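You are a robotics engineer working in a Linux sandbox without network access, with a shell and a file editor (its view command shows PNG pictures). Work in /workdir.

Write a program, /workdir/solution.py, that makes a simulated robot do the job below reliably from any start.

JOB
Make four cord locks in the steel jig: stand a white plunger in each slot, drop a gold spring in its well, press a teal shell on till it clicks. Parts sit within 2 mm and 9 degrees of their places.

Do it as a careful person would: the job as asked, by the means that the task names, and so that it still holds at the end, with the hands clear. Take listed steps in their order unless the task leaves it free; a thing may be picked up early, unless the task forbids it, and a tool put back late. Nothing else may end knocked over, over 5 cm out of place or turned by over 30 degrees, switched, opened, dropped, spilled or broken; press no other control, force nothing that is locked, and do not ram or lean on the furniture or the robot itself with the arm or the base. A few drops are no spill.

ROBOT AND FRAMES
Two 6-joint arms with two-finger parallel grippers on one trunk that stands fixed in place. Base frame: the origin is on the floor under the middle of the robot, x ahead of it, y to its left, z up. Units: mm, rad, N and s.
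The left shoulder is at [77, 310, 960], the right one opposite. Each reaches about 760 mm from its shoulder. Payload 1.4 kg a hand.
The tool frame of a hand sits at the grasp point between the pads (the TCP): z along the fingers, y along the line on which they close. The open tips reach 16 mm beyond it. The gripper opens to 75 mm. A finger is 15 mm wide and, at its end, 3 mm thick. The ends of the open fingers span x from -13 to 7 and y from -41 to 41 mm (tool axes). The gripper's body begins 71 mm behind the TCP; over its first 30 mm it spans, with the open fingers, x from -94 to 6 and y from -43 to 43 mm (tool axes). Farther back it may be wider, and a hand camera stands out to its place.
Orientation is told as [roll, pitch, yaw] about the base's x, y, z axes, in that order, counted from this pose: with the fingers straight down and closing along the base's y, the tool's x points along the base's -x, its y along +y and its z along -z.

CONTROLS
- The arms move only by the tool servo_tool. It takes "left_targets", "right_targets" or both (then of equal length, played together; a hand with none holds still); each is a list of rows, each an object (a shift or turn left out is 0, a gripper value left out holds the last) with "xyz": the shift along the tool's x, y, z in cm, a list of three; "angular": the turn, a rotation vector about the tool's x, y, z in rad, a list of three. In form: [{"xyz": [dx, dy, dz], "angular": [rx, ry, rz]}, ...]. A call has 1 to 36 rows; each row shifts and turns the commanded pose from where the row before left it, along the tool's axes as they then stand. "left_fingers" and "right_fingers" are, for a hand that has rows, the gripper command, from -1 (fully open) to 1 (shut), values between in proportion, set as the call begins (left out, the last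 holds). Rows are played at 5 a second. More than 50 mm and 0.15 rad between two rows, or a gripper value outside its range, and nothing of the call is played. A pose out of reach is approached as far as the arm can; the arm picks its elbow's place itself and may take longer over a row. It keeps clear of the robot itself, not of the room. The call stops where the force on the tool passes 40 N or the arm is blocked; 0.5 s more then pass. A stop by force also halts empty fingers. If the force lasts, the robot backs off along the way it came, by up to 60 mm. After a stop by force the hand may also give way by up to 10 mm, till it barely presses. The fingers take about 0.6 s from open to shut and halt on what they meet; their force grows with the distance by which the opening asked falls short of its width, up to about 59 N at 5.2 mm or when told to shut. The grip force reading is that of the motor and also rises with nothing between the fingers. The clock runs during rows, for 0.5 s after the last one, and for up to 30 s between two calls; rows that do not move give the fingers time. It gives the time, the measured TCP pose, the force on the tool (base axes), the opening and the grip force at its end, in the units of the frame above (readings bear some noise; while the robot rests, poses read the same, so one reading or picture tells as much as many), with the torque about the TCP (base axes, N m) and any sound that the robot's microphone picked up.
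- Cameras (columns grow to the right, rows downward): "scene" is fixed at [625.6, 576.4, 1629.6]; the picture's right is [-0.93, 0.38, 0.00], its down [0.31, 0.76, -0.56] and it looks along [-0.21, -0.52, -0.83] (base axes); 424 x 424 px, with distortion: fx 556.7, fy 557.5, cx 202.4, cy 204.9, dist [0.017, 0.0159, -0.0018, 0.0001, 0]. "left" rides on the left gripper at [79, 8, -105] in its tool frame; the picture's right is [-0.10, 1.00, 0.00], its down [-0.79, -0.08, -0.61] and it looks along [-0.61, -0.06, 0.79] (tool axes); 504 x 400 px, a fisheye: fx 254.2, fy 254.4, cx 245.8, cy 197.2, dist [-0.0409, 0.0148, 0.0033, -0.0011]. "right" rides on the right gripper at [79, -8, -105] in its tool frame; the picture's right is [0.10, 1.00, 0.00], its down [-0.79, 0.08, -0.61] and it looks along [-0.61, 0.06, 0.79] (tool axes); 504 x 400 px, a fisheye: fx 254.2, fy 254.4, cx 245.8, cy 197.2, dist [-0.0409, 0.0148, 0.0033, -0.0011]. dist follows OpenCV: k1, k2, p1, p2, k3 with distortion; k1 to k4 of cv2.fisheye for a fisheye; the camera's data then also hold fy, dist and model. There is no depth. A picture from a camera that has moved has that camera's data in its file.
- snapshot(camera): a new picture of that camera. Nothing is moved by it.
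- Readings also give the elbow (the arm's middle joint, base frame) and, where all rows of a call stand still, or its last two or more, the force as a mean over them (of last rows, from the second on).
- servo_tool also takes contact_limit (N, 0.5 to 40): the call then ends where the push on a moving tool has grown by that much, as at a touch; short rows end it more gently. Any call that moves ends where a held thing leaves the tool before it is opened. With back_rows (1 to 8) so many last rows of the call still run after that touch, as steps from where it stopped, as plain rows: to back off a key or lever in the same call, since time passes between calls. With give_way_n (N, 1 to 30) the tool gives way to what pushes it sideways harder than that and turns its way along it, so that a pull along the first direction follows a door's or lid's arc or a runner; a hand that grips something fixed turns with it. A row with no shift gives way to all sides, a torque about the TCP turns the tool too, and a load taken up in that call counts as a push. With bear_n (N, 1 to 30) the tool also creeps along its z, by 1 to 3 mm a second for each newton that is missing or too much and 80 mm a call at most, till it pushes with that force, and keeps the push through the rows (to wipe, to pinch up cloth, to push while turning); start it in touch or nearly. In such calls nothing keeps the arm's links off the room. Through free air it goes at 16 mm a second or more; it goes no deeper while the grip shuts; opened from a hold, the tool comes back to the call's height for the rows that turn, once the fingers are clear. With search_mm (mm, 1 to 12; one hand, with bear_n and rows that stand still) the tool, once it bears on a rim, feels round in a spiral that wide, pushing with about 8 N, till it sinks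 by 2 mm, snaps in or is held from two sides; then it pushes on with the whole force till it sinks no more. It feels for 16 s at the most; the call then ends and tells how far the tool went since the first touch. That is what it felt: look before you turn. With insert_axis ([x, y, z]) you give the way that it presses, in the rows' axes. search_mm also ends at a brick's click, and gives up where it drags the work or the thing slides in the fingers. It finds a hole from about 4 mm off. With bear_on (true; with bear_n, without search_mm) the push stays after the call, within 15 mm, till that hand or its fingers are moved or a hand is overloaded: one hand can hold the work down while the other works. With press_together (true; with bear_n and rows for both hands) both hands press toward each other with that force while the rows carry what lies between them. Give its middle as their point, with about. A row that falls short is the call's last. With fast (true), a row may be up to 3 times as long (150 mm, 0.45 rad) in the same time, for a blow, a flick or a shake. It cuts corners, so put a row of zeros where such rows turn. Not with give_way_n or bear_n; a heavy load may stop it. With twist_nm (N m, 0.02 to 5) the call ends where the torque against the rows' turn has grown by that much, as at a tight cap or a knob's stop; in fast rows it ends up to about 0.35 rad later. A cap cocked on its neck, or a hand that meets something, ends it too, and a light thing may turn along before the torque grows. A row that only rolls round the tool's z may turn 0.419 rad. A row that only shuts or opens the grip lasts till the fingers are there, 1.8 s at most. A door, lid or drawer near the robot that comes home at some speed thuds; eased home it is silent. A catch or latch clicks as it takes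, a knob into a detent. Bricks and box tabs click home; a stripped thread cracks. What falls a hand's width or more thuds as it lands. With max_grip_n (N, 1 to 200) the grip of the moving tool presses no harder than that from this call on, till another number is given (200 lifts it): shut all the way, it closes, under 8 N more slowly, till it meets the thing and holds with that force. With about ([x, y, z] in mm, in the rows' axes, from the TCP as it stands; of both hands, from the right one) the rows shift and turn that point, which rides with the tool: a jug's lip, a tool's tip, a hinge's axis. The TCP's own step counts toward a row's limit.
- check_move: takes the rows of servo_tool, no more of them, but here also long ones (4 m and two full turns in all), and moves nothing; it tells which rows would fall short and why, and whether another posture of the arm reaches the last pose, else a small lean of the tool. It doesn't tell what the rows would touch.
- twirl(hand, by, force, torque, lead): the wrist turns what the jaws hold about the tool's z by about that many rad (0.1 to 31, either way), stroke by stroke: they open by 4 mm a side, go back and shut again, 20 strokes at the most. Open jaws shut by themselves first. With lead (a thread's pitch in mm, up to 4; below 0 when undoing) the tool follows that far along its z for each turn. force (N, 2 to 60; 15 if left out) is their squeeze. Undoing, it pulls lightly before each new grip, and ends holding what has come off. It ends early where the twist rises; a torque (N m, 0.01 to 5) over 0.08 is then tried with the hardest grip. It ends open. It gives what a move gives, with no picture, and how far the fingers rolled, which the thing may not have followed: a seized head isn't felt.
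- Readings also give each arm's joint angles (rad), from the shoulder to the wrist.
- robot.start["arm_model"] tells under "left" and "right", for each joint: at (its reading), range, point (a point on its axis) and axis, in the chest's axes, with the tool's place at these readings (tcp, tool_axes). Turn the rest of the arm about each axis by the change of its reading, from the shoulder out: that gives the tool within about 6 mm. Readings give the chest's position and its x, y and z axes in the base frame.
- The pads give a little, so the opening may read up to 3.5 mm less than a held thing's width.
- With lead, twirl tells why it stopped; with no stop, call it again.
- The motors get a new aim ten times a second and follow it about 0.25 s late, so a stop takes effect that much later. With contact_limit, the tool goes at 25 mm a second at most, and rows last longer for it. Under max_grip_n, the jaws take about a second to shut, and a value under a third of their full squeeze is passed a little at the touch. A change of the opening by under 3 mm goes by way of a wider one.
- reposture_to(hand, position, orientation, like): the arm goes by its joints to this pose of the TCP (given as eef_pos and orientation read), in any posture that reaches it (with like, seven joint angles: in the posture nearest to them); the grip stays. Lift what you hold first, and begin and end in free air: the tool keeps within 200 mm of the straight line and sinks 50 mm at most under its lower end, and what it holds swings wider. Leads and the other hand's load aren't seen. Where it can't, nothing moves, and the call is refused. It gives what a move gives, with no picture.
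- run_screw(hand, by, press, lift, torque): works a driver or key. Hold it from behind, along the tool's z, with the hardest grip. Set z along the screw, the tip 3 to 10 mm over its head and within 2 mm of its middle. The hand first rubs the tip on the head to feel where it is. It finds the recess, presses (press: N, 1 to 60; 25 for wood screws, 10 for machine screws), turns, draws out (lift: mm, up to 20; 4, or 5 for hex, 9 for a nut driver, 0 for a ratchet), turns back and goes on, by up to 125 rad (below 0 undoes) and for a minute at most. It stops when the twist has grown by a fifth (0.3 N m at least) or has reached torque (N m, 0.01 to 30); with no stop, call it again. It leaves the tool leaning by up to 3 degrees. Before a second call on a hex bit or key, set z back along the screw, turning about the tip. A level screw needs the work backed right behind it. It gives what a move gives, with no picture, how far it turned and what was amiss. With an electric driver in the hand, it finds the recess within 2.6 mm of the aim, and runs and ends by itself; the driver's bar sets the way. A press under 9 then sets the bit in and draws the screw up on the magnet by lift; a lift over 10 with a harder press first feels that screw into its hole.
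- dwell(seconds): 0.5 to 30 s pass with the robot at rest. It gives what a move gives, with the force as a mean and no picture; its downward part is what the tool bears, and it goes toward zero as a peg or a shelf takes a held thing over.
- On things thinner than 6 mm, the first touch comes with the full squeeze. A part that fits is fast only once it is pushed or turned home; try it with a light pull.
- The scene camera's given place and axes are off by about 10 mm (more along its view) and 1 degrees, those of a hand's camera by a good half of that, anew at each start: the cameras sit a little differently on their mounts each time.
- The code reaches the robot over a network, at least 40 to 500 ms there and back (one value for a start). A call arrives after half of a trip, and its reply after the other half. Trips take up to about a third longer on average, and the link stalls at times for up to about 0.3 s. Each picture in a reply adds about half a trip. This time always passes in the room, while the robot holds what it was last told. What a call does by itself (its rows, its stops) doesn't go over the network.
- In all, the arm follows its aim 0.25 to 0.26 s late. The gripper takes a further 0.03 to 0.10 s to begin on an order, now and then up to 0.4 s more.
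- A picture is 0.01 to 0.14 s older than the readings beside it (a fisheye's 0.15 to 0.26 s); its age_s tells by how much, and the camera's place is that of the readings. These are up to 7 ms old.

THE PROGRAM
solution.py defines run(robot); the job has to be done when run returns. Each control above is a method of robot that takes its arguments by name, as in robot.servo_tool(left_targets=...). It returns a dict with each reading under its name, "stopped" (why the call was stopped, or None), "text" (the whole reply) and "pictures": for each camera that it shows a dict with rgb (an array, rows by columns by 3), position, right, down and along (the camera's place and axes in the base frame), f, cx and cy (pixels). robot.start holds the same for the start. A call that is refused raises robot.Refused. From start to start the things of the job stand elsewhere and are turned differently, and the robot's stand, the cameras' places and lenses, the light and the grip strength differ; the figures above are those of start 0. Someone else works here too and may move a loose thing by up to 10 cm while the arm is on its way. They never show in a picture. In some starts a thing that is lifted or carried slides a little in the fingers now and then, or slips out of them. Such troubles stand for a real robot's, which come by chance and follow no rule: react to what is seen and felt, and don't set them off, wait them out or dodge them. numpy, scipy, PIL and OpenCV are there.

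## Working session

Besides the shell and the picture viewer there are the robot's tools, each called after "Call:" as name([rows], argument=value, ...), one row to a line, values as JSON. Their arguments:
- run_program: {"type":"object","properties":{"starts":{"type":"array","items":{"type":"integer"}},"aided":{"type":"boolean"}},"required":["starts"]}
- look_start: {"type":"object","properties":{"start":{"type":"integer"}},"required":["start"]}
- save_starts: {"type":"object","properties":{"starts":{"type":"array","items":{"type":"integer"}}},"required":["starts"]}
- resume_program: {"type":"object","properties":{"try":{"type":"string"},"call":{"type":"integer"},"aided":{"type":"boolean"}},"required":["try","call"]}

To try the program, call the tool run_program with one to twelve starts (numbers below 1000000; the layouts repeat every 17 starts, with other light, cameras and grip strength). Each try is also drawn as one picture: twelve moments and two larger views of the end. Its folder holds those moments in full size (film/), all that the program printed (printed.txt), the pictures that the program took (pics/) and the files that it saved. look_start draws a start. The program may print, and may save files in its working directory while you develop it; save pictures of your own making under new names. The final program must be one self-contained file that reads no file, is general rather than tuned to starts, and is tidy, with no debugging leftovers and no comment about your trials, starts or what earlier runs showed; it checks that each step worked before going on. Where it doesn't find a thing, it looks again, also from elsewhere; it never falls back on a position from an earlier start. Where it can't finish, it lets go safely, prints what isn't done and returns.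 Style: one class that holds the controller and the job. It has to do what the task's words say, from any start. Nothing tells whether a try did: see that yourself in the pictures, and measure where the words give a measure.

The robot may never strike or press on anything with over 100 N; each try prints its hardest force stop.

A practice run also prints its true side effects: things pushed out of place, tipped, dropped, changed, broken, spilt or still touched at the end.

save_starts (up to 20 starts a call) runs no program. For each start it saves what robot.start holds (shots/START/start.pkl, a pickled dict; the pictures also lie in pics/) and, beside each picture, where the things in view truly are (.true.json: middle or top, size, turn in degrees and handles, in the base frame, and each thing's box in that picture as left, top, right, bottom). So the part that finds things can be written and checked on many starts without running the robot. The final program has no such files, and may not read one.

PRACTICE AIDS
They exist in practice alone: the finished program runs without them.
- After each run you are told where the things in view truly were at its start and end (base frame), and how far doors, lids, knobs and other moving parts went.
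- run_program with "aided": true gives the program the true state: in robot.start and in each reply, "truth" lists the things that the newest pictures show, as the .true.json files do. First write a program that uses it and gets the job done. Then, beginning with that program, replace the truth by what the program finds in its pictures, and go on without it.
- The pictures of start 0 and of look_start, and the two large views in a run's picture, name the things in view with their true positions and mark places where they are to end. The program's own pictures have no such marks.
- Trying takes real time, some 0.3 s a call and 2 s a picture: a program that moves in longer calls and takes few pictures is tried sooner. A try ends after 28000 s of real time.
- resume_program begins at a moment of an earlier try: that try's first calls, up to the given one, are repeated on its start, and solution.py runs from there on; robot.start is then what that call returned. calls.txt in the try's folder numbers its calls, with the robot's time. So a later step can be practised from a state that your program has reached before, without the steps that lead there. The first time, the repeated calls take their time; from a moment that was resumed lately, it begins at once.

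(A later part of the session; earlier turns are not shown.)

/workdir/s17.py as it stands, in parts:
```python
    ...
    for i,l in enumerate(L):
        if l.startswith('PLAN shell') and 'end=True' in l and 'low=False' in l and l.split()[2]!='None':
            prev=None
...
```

Call:
run_program(starts=[91,85,99,86,88,89,95,100,87,90], aided=true)

```text
start 91: the program ran to its end; ended at 1151 s after 880 calls; force stops 0; side effects: none; picture: runs/022_start91/film.png
truly, at the start (base frame, mm): steel jig middle [570.0, -79.0, 750.0], turned -176.0 degrees; white plunger middle [441.0, 219.0, 762.0], turned -77.0 degrees; white plunger middle [455.0, 161.0, 762.0], turned -77.0 degrees; white plunger middle [488.0, 230.0, 762.0], turned -77.0 degrees; white plunger middle [502.0, 172.0, 762.0], turned -77.0 degrees; teal shell middle [555.0, -186.0, 763.0], turned -94.0 degrees; teal shell middle [550.0, -246.0, 763.0], turned -94.0 degrees; teal shell middle [603.0, -190.0, 763.0], turned -94.0 degrees; teal shell middle [598.0, -250.0, 763.0], turned -94.0 degrees; finished teal lock middle [395.0, -170.0, 746.0], turned -78.0 degrees; narrow yellow prong middle [368.0, 563.0, 745.0], turned -94.0 degrees; spring holder middle [385.0, -7.0, 749.0], turned -113.0 degrees; shell holder middle [576.0, -218.0, 749.0], turned -94.0 degrees; plunger holder middle [472.0, 196.0, 749.0], turned -77.0 degrees
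truly, at the end (base frame, mm): steel jig middle [570.0, -79.0, 750.0], turned -176.0 degrees; white plunger middle [501.0, -84.0, 765.0], turned 4.0 degrees; white plunger middle [639.0, -74.0, 765.0], turned -176.0 degrees; white plunger middle [593.0, -78.0, 765.0], turned 4.0 degrees; white plunger middle [547.0, -80.0, 765.0], turned 4.0 degrees; teal shell middle [639.0, -74.0, 773.0], turned -176.0 degrees; teal shell middle [501.0, -84.0, 773.0], turned -176.0 degrees; teal shell middle [547.0, -80.0, 773.0], turned 4.0 degrees; teal shell middle [593.0, -78.0, 773.0], turned -176.0 degrees; narrow yellow prong middle [368.0, 563.0, 745.0], turned -94.0 degrees; finished teal lock middle [395.0, -170.0, 746.0], turned -78.0 degrees; plunger holder middle [472.0, 196.0, 749.0], turned -77.0 degrees; shell holder middle [576.0, -218.0, 749.0], turned -94.0 degrees
END stages [3, 3, 3, 3] calls 881

start 85: the program ran to its end; ended at 2494 s after 1700 calls; force stops 0; side effects: lk shell3 is still touched; picture: runs/022_start85/film.png
truly, at the start (base frame, mm): steel jig middle [590.0, -129.0, 750.0], turned -93.0 degrees; white plunger middle [456.0, 313.0, 762.0], turned -59.0 degrees; white plunger middle [487.0, 261.0, 762.0], turned -59.0 degrees; white plunger middle [497.0, 337.0, 762.0], turned -59.0 degrees; white plunger middle [528.0, 286.0, 762.0], turned -59.0 degrees; teal shell middle [479.0, -84.0, 763.0], turned -91.0 degrees; teal shell middle [478.0, -144.0, 763.0], turned -91.0 degrees; teal shell middle [527.0, -84.0, 763.0], turned -91.0 degrees; teal shell middle [526.0, -144.0, 763.0], turned -91.0 degrees; finished teal lock middle [395.0, -70.0, 746.0], turned -78.0 degrees; shell holder middle [503.0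, -114.0, 749.0], turned -91.0 degrees; narrow yellow prong middle [368.0, 663.0, 745.0], turned -94.0 degrees; plunger holder middle [492.0, 299.0, 749.0], turned -59.0 degrees; spring holder middle [560.0, 126.0, 749.0], turned -94.0 degrees
truly, at the end (base frame, mm): steel jig middle [592.0, -128.0, 750.0], turned -93.0 degrees; white plunger middle [591.0, -153.0, 764.0], turned -92.0 degrees; white plunger middle [593.0, -105.0, 765.0], turned -93.0 degrees; white plunger middle [588.0, -197.0, 765.0], turned -93.0 degrees; gold spring middle [588.0, -197.0, 771.0], turned 176.0 degrees; white plunger middle [596.0, -60.0, 765.0], turned -93.0 degrees; teal shell middle [479.0, -84.0, 763.0], turned -91.0 degrees; teal shell middle [593.0, -105.0, 773.0], turned -93.0 degrees; teal shell middle [593.0, -149.0, 778.0], turned -92.0 degrees; teal shell middle [596.0, -60.0, 773.0], turned -92.0 degrees; shell holder middle [503.0, -114.0, 749.0], turned -91.0 degrees; ink pad middle [720.0, -150.0, 748.0], turned 90.0 degrees; finished teal lock middle [395.0, -70.0, 746.0], turned -78.0 degrees; CHECKED stamp middle [790.0, -30.0, 779.0], turned 100.0 degrees; spring holder middle [559.0, 125.0, 749.0], turned -94.0 degrees; lid middle [660.0, 150.0, 799.0], turned 98.0 degrees
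END stages [2, 2, 3, 3] calls 1701

start 99: the program ran to its end; ended at 1756 s after 1250 calls; force stops 0; side effects: none; picture: runs/022_start99/film.png
truly, at the start (base frame, mm): steel jig middle [616.0, -130.0, 750.0], turned -1.0 degrees; white plunger middle [476.0, 114.0, 762.0], turned -76.0 degrees; white plunger middle [491.0, 56.0, 762.0], turned -76.0 degrees; white plunger middle [523.0, 126.0, 762.0], turned -76.0 degrees; white plunger middle [538.0, 67.0, 762.0], turned -76.0 degrees; teal shell middle [566.0, -240.0, 763.0], turned -113.0 degrees; teal shell middle [543.0, -296.0, 763.0], turned -113.0 degrees; teal shell middle [610.0, -259.0, 763.0], turned -113.0 degrees; teal shell middle [587.0, -314.0, 763.0], turned -113.0 degrees; narrow yellow prong middle [418.0, 513.0, 745.0], turned -94.0 degrees; finished teal lock middle [445.0, -220.0, 746.0], turned -78.0 degrees; spring holder middle [474.0, -111.0, 749.0], turned -100.0 degrees; shell holder middle [576.0, -277.0, 749.0], turned -113.0 degrees; plunger holder middle [507.0, 91.0, 749.0], turned -76.0 degrees
truly, at the end (base frame, mm): steel jig middle [616.0, -130.0, 750.0], turned -1.0 degrees; white plunger middle [685.0, -130.0, 765.0], turned 179.0 degrees; white plunger middle [639.0, -130.0, 765.0], turned 179.0 degrees; white plunger middle [594.0, -130.0, 765.0], turned 179.0 degrees; white plunger middle [547.0, -129.0, 765.0], turned -1.0 degrees; teal shell middle [600.0, -195.0, 752.0], turned -109.0 degrees; teal shell middle [547.0, -129.0, 773.0], turned 178.0 degrees; teal shell middle [434.0, 66.0, 752.0], turned -85.0 degrees; teal shell middle [685.0, -130.0, 773.0], turned 178.0 degrees; narrow yellow prong middle [418.0, 513.0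, 745.0], turned -94.0 degrees; finished teal lock middle [447.0, -220.0, 746.0], turned -77.0 degrees; shell holder middle [577.0, -277.0, 749.0], turned -113.0 degrees
END stages [3, 2, 1, 3] calls 1251

start 86: the program ran to its end; ended at 692 s after 638 calls; force stops 0; side effects: none; picture: runs/022_start86/film.png
truly, at the start (base frame, mm): steel jig middle [415.0, 40.0, 750.0], turned -90.0 degrees; white plunger middle [277.0, 245.0, 762.0], turned -84.0 degrees; white plunger middle [283.0, 186.0, 762.0], turned -84.0 degrees; white plunger middle [324.0, 251.0, 762.0], turned -84.0 degrees; white plunger middle [331.0, 191.0, 762.0], turned -84.0 degrees; teal shell middle [447.0, -119.0, 763.0], turned -93.0 degrees; teal shell middle [444.0, -179.0, 763.0], turned -93.0 degrees; teal shell middle [495.0, -122.0, 763.0], turned -93.0 degrees; teal shell middle [492.0, -182.0, 763.0], turned -93.0 degrees; finished teal lock middle [295.0, -120.0, 746.0], turned -78.0 degrees; plunger holder middle [304.0, 218.0, 749.0], turned -84.0 degrees; spring holder middle [361.0, 9.0, 749.0], turned -89.0 degrees; shell holder middle [470.0, -150.0, 749.0], turned -93.0 degrees; lid middle [560.0, 100.0, 799.0], turned 98.0 degrees; lidded box for finished locks middle [560.0, 100.0, 770.0], turned 98.0 degrees; ink pad middle [620.0, -200.0, 748.0], turned 90.0 degrees
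truly, at the end (base frame, mm): steel jig middle [415.0, 40.0, 750.0], turned -90.0 degrees; white plunger middle [415.0, 17.0, 765.0], turned -90.0 degrees; gold spring middle [416.0, 17.0, 771.0], turned 120.0 degrees; white plunger middle [415.0, -29.0, 765.0], turned -90.0 degrees; gold spring middle [415.0, -29.0, 771.0], turned 161.0 degrees; white plunger middle [415.0, 63.0, 765.0], turned -90.0 degrees; white plunger middle [415.0, 109.0, 765.0], turned -90.0 degrees; gold spring middle [415.0, 109.0, 771.0], turned -72.0 degrees; teal shell middle [415.0, 109.0, 773.0], turned -90.0 degrees; teal shell middle [415.0, 17.0, 773.0], turned -90.0 degrees; teal shell middle [415.0, 63.0, 773.0], turned -90.0 degrees; teal shell middle [415.0, -29.0, 773.0], turned -90.0 degrees; plunger holder middle [305.0, 218.0, 749.0], turned -83.0 degrees; finished teal lock middle [295.0, -120.0, 746.0], turned -78.0 degrees; clear bag of shells middle [647.0, 408.0, 752.0]; shell holder middle [470.0, -150.0, 749.0], turned -93.0 degrees
END stages [3, 3, 3, 3] calls 639

start 88: the program ran to its end; ended at 1130 s after 810 calls; force stops 0; side effects: none; picture: runs/022_start88/film.png
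truly, at the start (base frame, mm): steel jig middle [365.0, 40.0, 750.0], turned -90.0 degrees; white plunger middle [283.0, 287.0, 762.0], turned -110.0 degrees; white plunger middle [262.0, 231.0, 762.0], turned -110.0 degrees; white plunger middle [328.0, 270.0, 762.0], turned -110.0 degrees; white plunger middle [307.0, 214.0, 762.0], turned -110.0 degrees; teal shell middle [367.0, -103.0, 763.0], turned -97.0 degrees; teal shell middle [360.0, -162.0, 763.0], turned -97.0 degrees; teal shell middle [415.0, -108.0, 763.0], turned -97.0 degrees; teal shell middle [408.0, -168.0, 763.0], turned -97.0 degrees; shell holder middle [388.0, -135.0, 749.0], turned -97.0 degrees; spring holder middle [306.0, -68.0, 749.0], turned -92.0 degrees; finished teal lock middle [245.0, -120.0, 746.0], turned -78.0 degrees; lid middle [510.0, 100.0, 799.0], turned 98.0 degrees; plunger holder middle [295.0, 251.0, 749.0], turned -110.0 degrees; lidded box for finished locks middle [510.0, 100.0, 770.0], turned 98.0 degrees; ink pad middle [570.0, -200.0, 748.0], turned 90.0 degrees
truly, at the end (base frame, mm): steel jig middle [365.0, 40.0, 750.0], turned -90.0 degrees; white plunger middle [365.0, 109.0, 765.0], turned 90.0 degrees; gold spring middle [365.0, 109.0, 771.0], turned 89.0 degrees; white plunger middle [365.0, 17.0, 765.0], turned 90.0 degrees; white plunger middle [365.0, 63.0, 765.0], turned 90.0 degrees; white plunger middle [365.0, -29.0, 765.0], turned 90.0 degrees; teal shell middle [365.0, -29.0, 773.0], turned -90.0 degrees; teal shell middle [365.0, 17.0, 773.0], turned -90.0 degrees; teal shell middle [365.0, 109.0, 773.0], turned -90.0 degrees; teal shell middle [365.0, 63.0, 773.0], turned -90.0 degrees; plunger holder middle [295.0, 250.0, 749.0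], turned -110.0 degrees; finished teal lock middle [245.0, -120.0, 746.0], turned -78.0 degrees; shell holder middle [388.0, -135.0, 749.0], turned -97.0 degrees; clear bag of shells middle [597.0, 408.0, 752.0]
END stages [3, 3, 3, 3] calls 811

start 89: the program ran to its end; ended at 1612 s after 1203 calls; force stops 0; side effects: none; picture: runs/022_start89/film.png
truly, at the start (base frame, mm): steel jig middle [248.0, 255.0, 750.0], turned -88.0 degrees; white plunger middle [346.0, 287.0, 762.0], turned -89.0 degrees; white plunger middle [347.0, 227.0, 762.0], turned -89.0 degrees; white plunger middle [394.0, 288.0, 762.0], turned -89.0 degrees; white plunger middle [395.0, 228.0, 762.0], turned -89.0 degrees; teal shell middle [365.0, -39.0, 763.0], turned -79.0 degrees; teal shell middle [377.0, -98.0, 763.0], turned -79.0 degrees; teal shell middle [412.0, -30.0, 763.0], turned -79.0 degrees; teal shell middle [424.0, -89.0, 763.0], turned -79.0 degrees; plunger holder middle [370.0, 258.0, 749.0], turned -89.0 degrees; finished teal lock middle [245.0, -120.0, 746.0], turned -78.0 degrees; shell holder middle [395.0, -64.0, 749.0], turned -79.0 degrees; spring holder middle [325.0, 114.0, 749.0], turned -92.0 degrees; lid middle [510.0, 100.0, 799.0], turned 98.0 degrees; lidded box for finished locks middle [510.0, 100.0, 770.0], turned 98.0 degrees; clear bag of shells middle [597.0, 408.0, 752.0]
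truly, at the end (base frame, mm): steel jig middle [248.0, 255.0, 750.0], turned -88.0 degrees; white plunger middle [245.0, 324.0, 765.0], turned 93.0 degrees; white plunger middle [247.0, 278.0, 765.0], turned -87.0 degrees; white plunger middle [251.0, 186.0, 765.0], turned -88.0 degrees; white plunger middle [249.0, 232.0, 765.0], turned 93.0 degrees; teal shell middle [439.0, 131.0, 746.0], turned -31.0 degrees; teal shell middle [249.0, 232.0, 773.0], turned -86.0 degrees; teal shell middle [245.0, 324.0, 773.0], turned 93.0 degrees; teal shell middle [251.0, 186.0, 773.0], turned -88.0 degrees; narrow yellow prong middle [217.0, 613.0, 745.0], turned -94.0 degrees; plunger holder middle [368.0, 255.0, 749.0], turned -88.0 degrees; clear bag of shells middle [597.0, 408.0, 752.0]; finished teal lock middle [245.0, -120.0, 746.0], turned -78.0 degrees; spring holder middle [325.0, 114.0, 749.0], turned -92.0 degrees
END stages [3, 3, 2, 3] calls 1204

start 95: the program ran to its end; ended at 2361 s after 1430 calls; force stops 0; side effects: none; picture: runs/022_start95/film.png
truly, at the start (base frame, mm): steel jig middle [365.0, -10.0, 750.0], turned -90.0 degrees; white plunger middle [302.0, 216.0, 762.0], turned -114.0 degrees; white plunger middle [277.0, 162.0, 762.0], turned -114.0 degrees; white plunger middle [346.0, 197.0, 762.0], turned -114.0 degrees; white plunger middle [321.0, 142.0, 762.0], turned -114.0 degrees; teal shell middle [308.0, -204.0, 763.0], turned -90.0 degrees; teal shell middle [308.0, -264.0, 763.0], turned -90.0 degrees; teal shell middle [356.0, -203.0, 763.0], turned -90.0 degrees; teal shell middle [356.0, -263.0, 763.0], turned -90.0 degrees; shell holder middle [332.0, -233.0, 749.0], turned -90.0 degrees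; finished teal lock middle [245.0, -170.0, 746.0], turned -78.0 degrees; spring holder middle [274.0, -7.0, 749.0], turned -91.0 degrees; plunger holder middle [312.0, 179.0, 749.0], turned -114.0 degrees; lid middle [510.0, 50.0, 799.0], turned 98.0 degrees; lidded box for finished locks middle [510.0, 50.0, 770.0], turned 98.0 degrees; ink pad middle [570.0, -250.0, 748.0], turned 90.0 degrees
truly, at the end (base frame, mm): steel jig middle [365.0, -10.0, 750.0], turned -90.0 degrees; white plunger middle [365.0, -33.0, 765.0], turned 90.0 degrees; white plunger middle [365.0, 59.0, 765.0], turned -90.0 degrees; gold spring middle [366.0, -33.0, 771.0], turned 158.0 degrees; white plunger middle [365.0, -79.0, 765.0], turned 90.0 degrees; gold spring middle [364.0, 13.0, 771.0], turned -95.0 degrees; white plunger middle [365.0, 13.0, 765.0], turned -90.0 degrees; gold spring middle [365.0, -79.0, 771.0], turned -60.0 degrees; teal shell middle [308.0, -204.0, 763.0], turned -90.0 degrees; teal shell middle [365.0, -79.0, 773.0], turned -89.0 degrees; teal shell middle [365.0, 13.0, 773.0], turned -90.0 degrees; teal shell middle [365.0, -33.0, 773.0], turned -90.0 degrees; narrow yellow prong middle [218.0, 563.0, 745.0], turned -94.0 degrees; shell holder middle [332.0, -233.0, 749.0], turned -90.0 degrees; plunger holder middle [310.0, 179.0, 749.0], turned -114.0 degrees; finished teal lock middle [245.0, -170.0, 746.0], turned -78.0 degrees
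END stages [1, 3, 3, 3] calls 1431

start 100: the program ran to its end; ended at 894 s after 636 calls; force stops 0; side effects: none; picture: runs/022_start100/film.png
truly, at the start (base frame, mm): steel jig middle [316.0, 336.0, 750.0], turned 97.0 degrees; white plunger middle [432.0, 352.0, 762.0], turned -112.0 degrees; white plunger middle [409.0, 296.0, 762.0], turned -112.0 degrees; white plunger middle [476.0, 333.0, 762.0], turned -112.0 degrees; white plunger middle [453.0, 278.0, 762.0], turned -112.0 degrees; teal shell middle [459.0, 42.0, 763.0], turned -59.0 degrees; teal shell middle [490.0, -9.0, 763.0], turned -59.0 degrees; teal shell middle [500.0, 67.0, 763.0], turned -59.0 degrees; teal shell middle [531.0, 16.0, 763.0], turned -59.0 degrees; plunger holder middle [442.0, 315.0, 749.0], turned -112.0 degrees; spring holder middle [347.0, 135.0, 749.0], turned -94.0 degrees; lid middle [610.0, 200.0, 799.0], turned 98.0 degrees; lidded box for finished locks middle [610.0, 200.0, 770.0], turned 98.0 degrees; finished teal lock middle [345.0, -20.0, 746.0], turned -78.0 degrees; shell holder middle [495.0, 29.0, 749.0], turned -59.0 degrees; narrow yellow prong middle [318.0, 713.0, 745.0], turned -94.0 degrees
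truly, at the end (base frame, mm): steel jig middle [316.0, 336.0, 750.0], turned 97.0 degrees; white plunger middle [325.0, 267.0, 765.0], turned 98.0 degrees; white plunger middle [319.0, 313.0, 765.0], turned 97.0 degrees; white plunger middle [313.0, 359.0, 765.0], turned -83.0 degrees; white plunger middle [307.0, 405.0, 765.0], turned -83.0 degrees; teal shell middle [319.0, 313.0, 773.0], turned -83.0 degrees; teal shell middle [325.0, 267.0, 773.0], turned -83.0 degrees; teal shell middle [313.0, 359.0, 773.0], turned 97.0 degrees; teal shell middle [307.0, 405.0, 773.0], turned 97.0 degrees; plunger holder middle [442.0, 315.0, 749.0], turned -112.0 degrees; spring holder middle [347.0, 136.0, 749.0], turned -93.0 degrees; lid middle [610.0, 200.0, 799.0], turned 98.0 degrees
END stages [3, 3, 3, 3] calls 637

start 87: the program ran to its end; ended at 859 s after 726 calls; force stops 0; side effects: none; picture: runs/022_start87/film.png
truly, at the start (base frame, mm): steel jig middle [415.0, -10.0, 750.0], turned -90.0 degrees; white plunger middle [352.0, 188.0, 762.0], turned -85.0 degrees; white plunger middle [358.0, 129.0, 762.0], turned -85.0 degrees; white plunger middle [400.0, 193.0, 762.0], turned -85.0 degrees; white plunger middle [406.0, 133.0, 762.0], turned -85.0 degrees; teal shell middle [405.0, -207.0, 763.0], turned -73.0 degrees; teal shell middle [423.0, -265.0, 763.0], turned -73.0 degrees; teal shell middle [451.0, -193.0, 763.0], turned -73.0 degrees; teal shell middle [469.0, -251.0, 763.0], turned -73.0 degrees; spring holder middle [328.0, 15.0, 749.0], turned -64.0 degrees; finished teal lock middle [295.0, -170.0, 746.0], turned -78.0 degrees; plunger holder middle [379.0, 161.0, 749.0], turned -85.0 degrees; shell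 holder middle [437.0, -229.0, 749.0], turned -73.0 degrees; lid middle [560.0, 50.0, 799.0], turned 98.0 degrees; lidded box for finished locks middle [560.0, 50.0, 770.0], turned 98.0 degrees
truly, at the end (base frame, mm): steel jig middle [415.0, -10.0, 750.0], turned -90.0 degrees; white plunger middle [415.0, -33.0, 765.0], turned -90.0 degrees; gold spring middle [415.0, -79.0, 771.0], turned 91.0 degrees; white plunger middle [415.0, -79.0, 765.0], turned -90.0 degrees; gold spring middle [415.0, 14.0, 771.0], turned 153.0 degrees; white plunger middle [415.0, 13.0, 765.0], turned -90.0 degrees; gold spring middle [415.0, -33.0, 771.0], turned -93.0 degrees; white plunger middle [415.0, 59.0, 765.0], turned -90.0 degrees; teal shell middle [415.0, -33.0, 773.0], turned -91.0 degrees; teal shell middle [415.0, 59.0, 773.0], turned -91.0 degrees; teal shell middle [415.0, 13.0, 773.0], turned -91.0 degrees; teal shell middle [415.0, -79.0, 773.0], turned 89.0 degrees; narrow yellow prong middle [268.0, 563.0, 745.0], turned -94.0 degrees; shell holder middle [439.0, -229.0, 749.0], turned -73.0 degrees; finished teal lock middle [295.0, -170.0, 746.0], turned -78.0 degrees; plunger holder middle [379.0, 161.0, 749.0], turned -85.0 degrees
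END stages [3, 3, 3, 3] calls 727

start 90: the program ran to its end; ended at 2194 s after 1700 calls; force stops 0; side effects: lk shell1 is still touched; picture: runs/022_start90/film.png
truly, at the start (base frame, mm): steel jig middle [494.0, 48.0, 750.0], turned -81.0 degrees; white plunger middle [355.0, 243.0, 762.0], turned -88.0 degrees; white plunger middle [357.0, 183.0, 762.0], turned -88.0 degrees; white plunger middle [403.0, 245.0, 762.0], turned -88.0 degrees; white plunger middle [405.0, 185.0, 762.0], turned -88.0 degrees; teal shell middle [499.0, -145.0, 763.0], turned -56.0 degrees; teal shell middle [532.0, -195.0, 763.0], turned -56.0 degrees; teal shell middle [538.0, -118.0, 763.0], turned -56.0 degrees; teal shell middle [572.0, -168.0, 763.0], turned -56.0 degrees; finished teal lock middle [395.0, -120.0, 746.0], turned -78.0 degrees; plunger holder middle [380.0, 214.0, 749.0], turned -88.0 degrees; spring holder middle [411.0, 71.0, 749.0], turned -105.0 degrees; shell holder middle [535.0, -156.0, 749.0], turned -56.0 degrees; lid middle [660.0, 100.0, 799.0], turned 98.0 degrees; lidded box for finished locks middle [660.0, 100.0, 770.0], turned 98.0 degrees
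truly, at the end (base frame, mm): steel jig middle [495.0, 48.0, 750.0], turned -81.0 degrees; white plunger middle [506.0, -25.0, 764.0], turned -82.0 degrees; white plunger middle [499.0, 26.0, 765.0], turned -81.0 degrees; teal shell middle [503.0, -21.0, 801.0], turned 99.0 degrees; teal shell middle [485.0, 117.0, 773.0], turned -82.0 degrees; teal shell middle [499.0, 26.0, 773.0], turned 98.0 degrees; teal shell middle [492.0, 71.0, 773.0], turned 99.0 degrees; spring holder middle [411.0, 71.0, 749.0], turned -106.0 degrees; shell holder middle [535.0, -156.0, 749.0], turned -56.0 degrees; finished teal lock middle [395.0, -120.0, 746.0], turned -78.0 degrees; lid middle [660.0, 100.0, 799.0], turned 98.0 degrees; lidded box for finished locks middle [660.0, 100.0, 770.0], turned 98.0 degrees; plunger holder middle [380.0, 214.0, 749.0], turned -88.0 degrees; narrow yellow prong middle [368.0, 613.0, 745.0], turned -94.0 degrees; CHECKED stamp middle [790.0, -80.0, 779.0], turned 100.0 degrees; ink pad middle [720.0, -200.0, 748.0], turned 90.0 degrees
END stages [3, 3, 3, 2] calls 1701
```

```bash
cd /workdir; for s in 85 90; do echo "=== $s"; grep '^!!!\|^PLAN\|^SEEN' runs/022_start$s/dev.txt | grep -v 'FOLLOW\|SETTLE' | sed 's/np.float64//; s/array//; s/ up=[^ ]*//; s/ low=False//; s/end=False //; s/  */ /g' | cut -c1-170 | awk '!/^SEEN/ || $4<0.5'; done
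```

```text
=== 85
PLAN plunger 0 left tilt=0.35 op=17.0 cost=0.09 slot None (([450.23, 13.51, 767.26]), (-1.63)) 3.2s
!!! INSPECT plunger [449. 11. 737.] 100.0 [54, 58, 62, 66] score 1.87 [434.2 4.6 751.2] ang [-93. -1. 7.] tilt 8 TRUE [([433.0, 2.0, 749.0], -94.0, 0)] 5s
PLAN plunger None right end=True tilt=0.44 op=37.0 cost=0.46 slot 1 4.71238898038469 1.4s
PLAN plunger 2 left tilt=0.26 op=17.0 cost=0.03 slot None (([448. , 81.29, 761.48]), (-0.57)) 2.6s
!!! SHIFT plunger 40 0.5 147
!!! ARRIVED 152
!!! INSPECT plunger [450. 79. 733.] 100.0 [184, 188, 192, 196] score 1.79 [436.4 66.9 750.8] ang [149. -3. -2.] tilt 4 TRUE [([436.0, 67.0, 749.0], -34.0, 0)] 5s
PLAN plunger None right end=True tilt=0.44 op=37.0 cost=0.45 slot 0 4.71238898038469 1.1s
!!! DROP jig plunger [ 607.22 -183.86 767.06] 223
!!! Setback: dropped.
!!! INSPECT plunger [ 607. -184. 767.] 100.0 [229, 233] score 1.52 [ 600.2 -196.1 762.1] ang [ 64. 99. -157.] tilt 81 TRUE [([594.0, -197.0, 764.0], -97.0, 90)] 3s
PLAN plunger None right end=True tilt=0.44 op=30.0 low=True cost=1.36 slot None (([486.72, 96.05, 752.8 ]), (0.88)) 0.9s
!!! INSPECT plunger [497. 107. 739.] 100.0 [275, 279, 283, 287] score 2.10 [472.5 84.6 744.1] ang [-154. 92. -68.] tilt 91 TRUE [([472.0, 85.0, 743.0], -43.0, 90)] 5s
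PLAN plunger None left end=True tilt=0.17 op=37.0 low=True cost=0.43 slot None (([468.86, 128.72, 752.74]), (0.84)) 1.6s
!!! INSPECT plunger [476. 136. 740.] 100.0 [329, 333, 337, 341] score 2.08 [458.2 119.9 744.1] ang [-11. 88. -25.] tilt 88 TRUE [([458.0, 121.0, 743.0], 138.0, 90)] 5s
PLAN plunger None left end=True tilt=-0.58 op=37.0 low=True cost=1.71 slot None (([448.95, -28.03, 754.1 ]), (0.63)) 3.3s
!!! INSPECT plunger [467. -16. 741.] 100.0 [384, 388, 392, 396] score 1.86 [449.9 -25.7 750.3] ang [126. 4. 3.] tilt 5 TRUE [([450.0, -28.0, 749.0], -55.0, 0)] 5s
PLAN plunger None right end=True tilt=0.61 op=37.0 cost=0.72 slot 2 4.71238898038469 1.1s
PLAN plunger 3 left tilt=0.35 op=17.0 cost=0.08 slot None (([467.13, 72.04, 764.45]), (-0.62)) 3.7s
!!! INSPECT plunger [470. 69. 738.] 100.0 [474, 478, 482, 486] score 1.85 [457. 56.8 750.7] ang [146. -3. 3.] tilt 4 TRUE [([456.0, 57.0, 749.0], -36.0, 0)] 5s
PLAN plunger None right end=True tilt=0.61 op=37.0 cost=0.69 slot 3 4.71238898038469 0.8s
!!! Setback: the plunger is not where it was.
!!! INSPECT plunger [470. 69. 749.] 100.0 [500, 504, 508, 512] score 1.81 [457.1 56.7 750.7] ang [146. -2. 2.] tilt 2 TRUE [([456.0, 57.0, 749.0], -36.0, 0)] 6s
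PLAN plunger None right end=True tilt=0.68 op=37.0 cost=0.97 slot 3 4.71238898038469 0.9s
!!! Setback: the plunger is not where it was.
!!! INSPECT plunger [470. 68. 749.] 100.0 [526, 530, 534, 538] score 1.84 [456.2 57.1 750.9] ang [145. -1. 2.] tilt 3 TRUE [([456.0, 57.0, 749.0], -36.0, 0)] 6s
PLAN plunger None right end=True tilt=0.61 op=37.0 cost=0.90 slot 3 4.71238898038469 0.9s
!!! Setback: the plunger is not where it was.
!!! INSPECT plunger [469. 69. 749.] 100.0 [552, 556, 560, 564] score 1.83 [456.3 57. 750.7] ang [145. -2. 5.] tilt 5 TRUE [([456.0, 57.0, 749.0], -36.0, 0)] 6s
PLAN plunger None right end=True tilt=0.76 op=37.0 cost=1.41 slot 3 4.71238898038469 1.0s
!!! Setback: a plunger does not go in at slot 4.
!!! INSPECT plunger [466. -15. 737.] 100.0 [838, 842, 846, 850] score 1.79 [455.1 -17.6 750. ] ang [131. 2. 3.] tilt 4 TRUE [([455.0, -20.0, 749.0], -50.0, 0)] 6s
PLAN plunger None right end=True tilt=0.61 op=37.0 cost=1.10 slot 3 4.71238898038469 1.1s
PLAN plunger 1 left tilt=0.26 op=17.0 cost=0.04 slot None (([468.15, 41.5 , 764.47]), (-0.68)) 3.6s
!!! INSPECT plunger [469. 40. 738.] 100.0 [966, 970, 974, 978] score 1.82 [452.5 29.4 751.4] ang [-38. 1. -0.] tilt 1 TRUE [([453.0, 28.0, 749.0], -40.0, 0)] 6s
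PLAN plunger None right end=True tilt=0.44 op=37.0 cost=0.45 slot 0 4.71238898038469 0.9s
PLAN spring 3 left tilt=0.84 op=15.0 cost=0.90 slot 2 3.9269908169872414 0.8s
!!! SHIFT spring 100 1.5 1021
!!! ARRIVED 1030
!!! Setback: no spring is seen at slot 3.
!!! INSPECT spring [612. -91. 766.] 100.0 [1067, 1071] score 0.72 [ 593.9 -105.5 774.4] ang [ 52. -4. 119.] tilt 118 TRUE [([593.0, -106.0, 771.0], 46.0, 0)] 3s
!!! ADOPTED [1, 1, 2, 1] {'plunger': [], 'spring': [0, 1, 2], 'shell': [0, 1, 2, 3]}
PLAN spring 1 right tilt=0.84 op=15.0 cost=0.96 slot 0 4.71238898038469 0.5s
!!! DROP holder spring [572. 123.26 762.61] 1091
!!! Setback: dropped.
!!! INSPECT spring [572. 123. 763.] 100.0 [1098, 1102] score 0.99 [558.3 108.4 763.3] ang [ 180. -1. -170.] tilt 170 TRUE [([558.0, 108.0, 760.0], -147.0, 0), ([561.0, 14
!!! ADOPTED [1, 1, 2, 1] {'plunger': [], 'spring': [0, 2, 1], 'shell': [0, 1, 2, 3]}
PLAN spring 1 right tilt=0.84 op=15.0 cost=1.05 slot 0 4.71238898038469 0.6s
PLAN spring 2 left tilt=0.76 op=15.0 cost=0.70 slot 3 3.9269908169872414 0.3s
PLAN spring 0 right tilt=0.76 op=15.0 cost=0.71 slot 1 4.71238898038469 0.1s
PLAN shell 3 right end=True tilt=0.68 op=46.0 cost=0.83 slot 3 4.71238898038469 0.6s
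PLAN shell 2 right end=True tilt=0.53 op=46.0 cost=0.57 slot 2 4.71238898038469 0.4s
PLAN shell 1 right end=True tilt=0.53 op=46.0 cost=0.57 slot 1 4.71238898038469 0.3s
!!! DROP jig shell [ 610.57 -135.89 788.19] 1404
!!! Setback: dropped.
!!! INSPECT shell [ 611. -136. 788.] 100.0 [1408, 1412] score 1.17 [ 586.1 -152.1 782.6] ang [144. 85. -53.] tilt 87 TRUE [([594.0, -152.0, 775.0], -94.0, 13)] 3s
PLAN shell None right end=True tilt=0.53 op=46.0 low=True cost=0.85 slot None (([447.95, 32.57, 755.65]), (1.3)) 1.3s
!!! Setback: the right hand feels nothing under it.
!!! INSPECT shell [ 605. -137. 780.] 100.0 [1440, 1444] score 1.17 [ 589.1 -150.4 779.2] ang [-101. 106. -176.] tilt 74 TRUE [([594.0, -152.0, 774.0], -94.0, 13)] 3s
PLAN shell None right end=True tilt=0.53 op=39.0 cost=1.38 slot None (([438.05, -7.38, 755.94]), (1.31)) 1.2s
!!! INSPECT shell [435. -11. 753.] 100.0 [1477, 1481, 1485, 1489] score 1.78 [424.9 0.7 745.8] ang [168. 97. -1.] tilt 97 TRUE [([424.0, -1.0, 746.0], -13.0, 90)] 5s
PLAN shell None left end=True tilt=-0.58 op=46.0 low=True cost=1.88 slot None (([528.87, 22.07, 756.76]), (-0.18)) 4.0s
!!! INSPECT shell [545. 20. 739.] 100.0 [1530, 1534] score 1.45 [529.7 4.2 752.4] ang [78. -6. 4.] tilt 8 TRUE [([528.0, 5.0, 752.0], -102.0, 0)] 2s
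PLAN shell None right end=True tilt=0.61 op=46.0 cost=0.84 slot 1 4.71238898038469 0.6s
!!! SHIFT jig 10 1.1 1554
!!! ARRIVED 1562
=== 90
PLAN plunger 2 left tilt=0.44 op=17.0 cost=0.17 slot 3 0.0 0.9s
PLAN plunger 3 left tilt=0.35 op=17.0 cost=0.09 slot 2 0.0 0.6s
PLAN plunger 0 left tilt=0.17 op=17.0 cost=0.03 slot 1 0.0 0.4s
PLAN plunger 1 left tilt=0.17 op=17.0 cost=0.03 slot 0 0.0 0.2s
!!! DROP holder plunger [405.81 238.98 774.2 ] 156
!!! Setback: dropped.
!!! INSPECT plunger [406. 239. 774.] 100.0 [160, 164, 168, 172] score 1.66 [400.7 246.2 764.7] ang [ 90. -19. -6.] tilt 20 TRUE [([401.0, 245.0, 762.0], -88.0, 19)] 6s
!!! ADOPTED [0, 1, 1, 1] {'plunger': [1], 'spring': [0, 1, 2, 3], 'shell': [0, 1, 2, 3]}
PLAN plunger 1 left tilt=0.26 op=17.0 cost=0.05 slot 0 0.0 0.2s
PLAN spring 0 right tilt=0.35 op=15.0 cost=0.07 slot 3 2.356194490192345 1.8s
!!! DROP jig spring [502.56 -28.16 778.94] 239
!!! Setback: dropped.
!!! INSPECT spring [503. -28. 779.] 100.0 [243, 247] score 0.89 [506.2 -24.5 777.8] ang [ -93. -2. -138.] tilt 138 TRUE [([506.0, -24.0, 777.0], -44.0, 43)] 3s
PLAN spring None right tilt=0.35 op=15.0 cost=0.16 slot None (([376.95, -42.79, 766.91]), (-0.38)) 5.4s
!!! Setback: the spring is not where it was.
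!!! INSPECT spring [505. -32. 779.] 100.0 [253, 257] score 0.88 [505.7 -24.5 778. ] ang [ 80. 1. -41.] tilt 41 TRUE [([506.0, -24.0, 777.0], -44.0, 43)] 3s
PLAN spring None right tilt=0.35 op=15.0 cost=0.12 slot None (([362.8 , 43.19, 766.74]), (-1.18)) 5.6s
!!! Setback: the spring is not where it was.
!!! INSPECT spring [504. -32. 779.] 100.0 [263, 267] score 0.89 [505.8 -24.1 777.8] ang [ 84. 1. 138.] tilt 138 TRUE [([506.0, -24.0, 777.0], -44.0, 43)] 3s
PLAN spring None right tilt=0.53 op=15.0 cost=0.63 slot None (([353.29, -5.82, 765.49]), (0.9)) 5.7s
!!! Setback: the spring is not where it was.
!!! INSPECT spring [504. -32. 779.] 100.0 [273, 277] score 0.84 [505.8 -24.7 777.9] ang [ 82. 1. 139.] tilt 139 TRUE [([506.0, -24.0, 777.0], -44.0, 43)] 3s
PLAN spring None right tilt=0.35 op=15.0 cost=0.40 slot None (([403.18, -77.57, 764.83]), (2.8)) 5.8s
!!! Setback: the spring is not where it was.
!!! INSPECT spring [504. -32. 779.] 100.0 [283, 287] score 0.78 [505.8 -24.8 778.5] ang [ 83. 1. -40.] tilt 40 TRUE [([506.0, -24.0, 777.0], -44.0, 43)] 3s
PLAN spring None right tilt=0.35 op=15.0 cost=0.12 slot None (([414.29, -65.71, 764.84]), (2.5)) 5.9s
!!! Setback: the spring is not where it was.
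!!! INSPECT spring [504. -32. 779.] 100.0 [293, 297] score 0.84 [505.8 -24.3 777.8] ang [ 90. 2. 140.] tilt 140 TRUE [([506.0, -24.0, 777.0], -44.0, 43)] 3s
PLAN spring None right tilt=0.61 op=15.0 cost=0.56 slot None (([451.99, -83.32, 768.27]), (-1.03)) 5.4s
!!! Setback: the spring is not where it was.
!!! INSPECT spring [504. -32. 779.] 100.0 [307, 311] score 0.83 [505.9 -24.6 778.2] ang [ -96. -0. -140.] tilt 140 TRUE [([506.0, -24.0, 777.0], -44.0, 43)] 3s
PLAN spring None right tilt=0.26 op=15.0 cost=0.63 slot None (([353.93, 29.07, 765.29]), (-1.23)) 5.4s
!!! Setback: the spring is not where it was.
!!! INSPECT spring [504. -32. 779.] 100.0 [317, 321] score 0.88 [505.6 -24.1 777.8] ang [ 92. -3. 137.] tilt 137 TRUE [([506.0, -24.0, 777.0], -44.0, 43)] 3s
PLAN spring None right tilt=0.26 op=15.0 cost=0.89 slot None (([408.52, -51.38, 764.53]), (1.74)) 5.5s
!!! Setback: the spring is not where it was.
!!! INSPECT spring [504. -32. 778.] 100.0 [327, 331] score 0.81 [506.3 -24.4 777.8] ang [ 76. -1. -41.] tilt 41 TRUE [([506.0, -24.0, 777.0], -44.0, 43)] 3s
PLAN spring None right tilt=0.35 op=15.0 cost=0.27 slot None (([437.06, -53.28, 764.28]), (1.98)) 5.3s
!!! Setback: the spring is not where it was.
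!!! INSPECT spring [504. -32. 778.] 100.0 [337, 341] score 0.78 [507.8 -21.3 773.3] ang [-136. 1. 43.] tilt 43 TRUE [([506.0, -24.0, 777.0], -44.0, 43)] 3s
!!! ADOPTED [1, 1, 1, 2] {'plunger': [], 'spring': [1, 2, 3], 'shell': [0, 1, 2, 3]}
PLAN spring 3 left tilt=0.26 op=15.0 cost=0.02 slot 2 0.7853981633974483 1.3s
PLAN spring 2 left tilt=0.26 op=15.0 cost=0.02 slot 1 0.7853981633974483 1.0s
PLAN spring 1 left tilt=0.17 op=15.0 cost=0.01 slot 0 0.7853981633974483 0.5s
!!! SHIFT spring 100 1.7 419
!!! ARRIVED 427
PLAN shell 1 left tilt=0.61 op=22.0 cost=0.47 slot 1 0.0 0.7s
!!! Setback: a pose is out of the left arm's reach.
PLAN shell 2 right end=True tilt=0.61 op=46.0 cost=10.75 slot 0 1.5707963267948966 2.8s
PLAN shell 3 right tilt=0.61 op=22.0 cost=0.42 slot 1 3.141592653589793 0.5s
!!! DROP jig shell [490.8 62.73 791.38] 535
!!! Setback: dropped.
!!! INSPECT shell [491. 63. 791.] 100.0 [540, 544, 548, 552] score 1.31 [500.2 73.6 780. ] ang [-81. -13. 1.] tilt 13 TRUE [([499.0, 73.0, 781.0], 99.0, 33)] 6s
PLAN shell None left end=True tilt=0.35 op=39.0 cost=1.09 slot 1 1.5707963267948966 0.6s
!!! Setback: a shell does not go in at slot 2.
!!! INSPECT shell [489. 209. 732.] 100.0 [987, 991, 995, 999] score 1.45 [476.5 223.2 745.6] ang [ 65. 101. -2.] tilt 101 TRUE [([476.0, 223.0, 746.0], 67.0, 90)] 5s
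PLAN shell None left end=True tilt=0.17 op=46.0 low=True cost=0.89 slot None (([490.38, 172.3 , 757.88]), (1.62)) 2.1s
!!! INSPECT shell [490. 168. 745.] 100.0 [1040, 1044, 1048, 1052] score 1.38 [486.5 187.9 745.3] ang [129. 98. 57.] tilt 94 TRUE [([487.0, 188.0, 746.0], -174.0, 90)] 5s
PLAN shell None left end=True tilt=-0.58 op=46.0 low=True cost=2.12 slot None (([458.48, 188.75, 758.58]), (0.11)) 3.2s
!!! INSPECT shell [472. 189. 743.] 100.0 [1097, 1101, 1105, 1109] score 1.11 [469.5 198.5 752.3] ang [90. -8. 21.] tilt 23 TRUE [([469.0, 198.0, 752.0], 97.0, 0)] 5s
PLAN shell None left tilt=0.17 op=22.0 cost=0.04 slot 1 0.0 1.2s
PLAN shell 1 right tilt=0.44 op=22.0 cost=0.18 slot 2 3.141592653589793 0.4s
PLAN shell 0 right tilt=0.35 op=22.0 cost=0.09 slot 3 3.141592653589793 0.2s
!!! Setback: a shell does not go in at slot 4.
!!! INSPECT shell [450. -39. 739.] 100.0 [1581, 1585, 1589, 1593] score 1.09 [451.8 -31.7 752.1] ang [-143. 4. -3.] tilt 5 TRUE [([451.0, -31.0, 752.0], 40.0, 0)] 5s
PLAN shell None right tilt=0.35 op=22.0 cost=0.25 slot 3 3.141592653589793 0.8s
```

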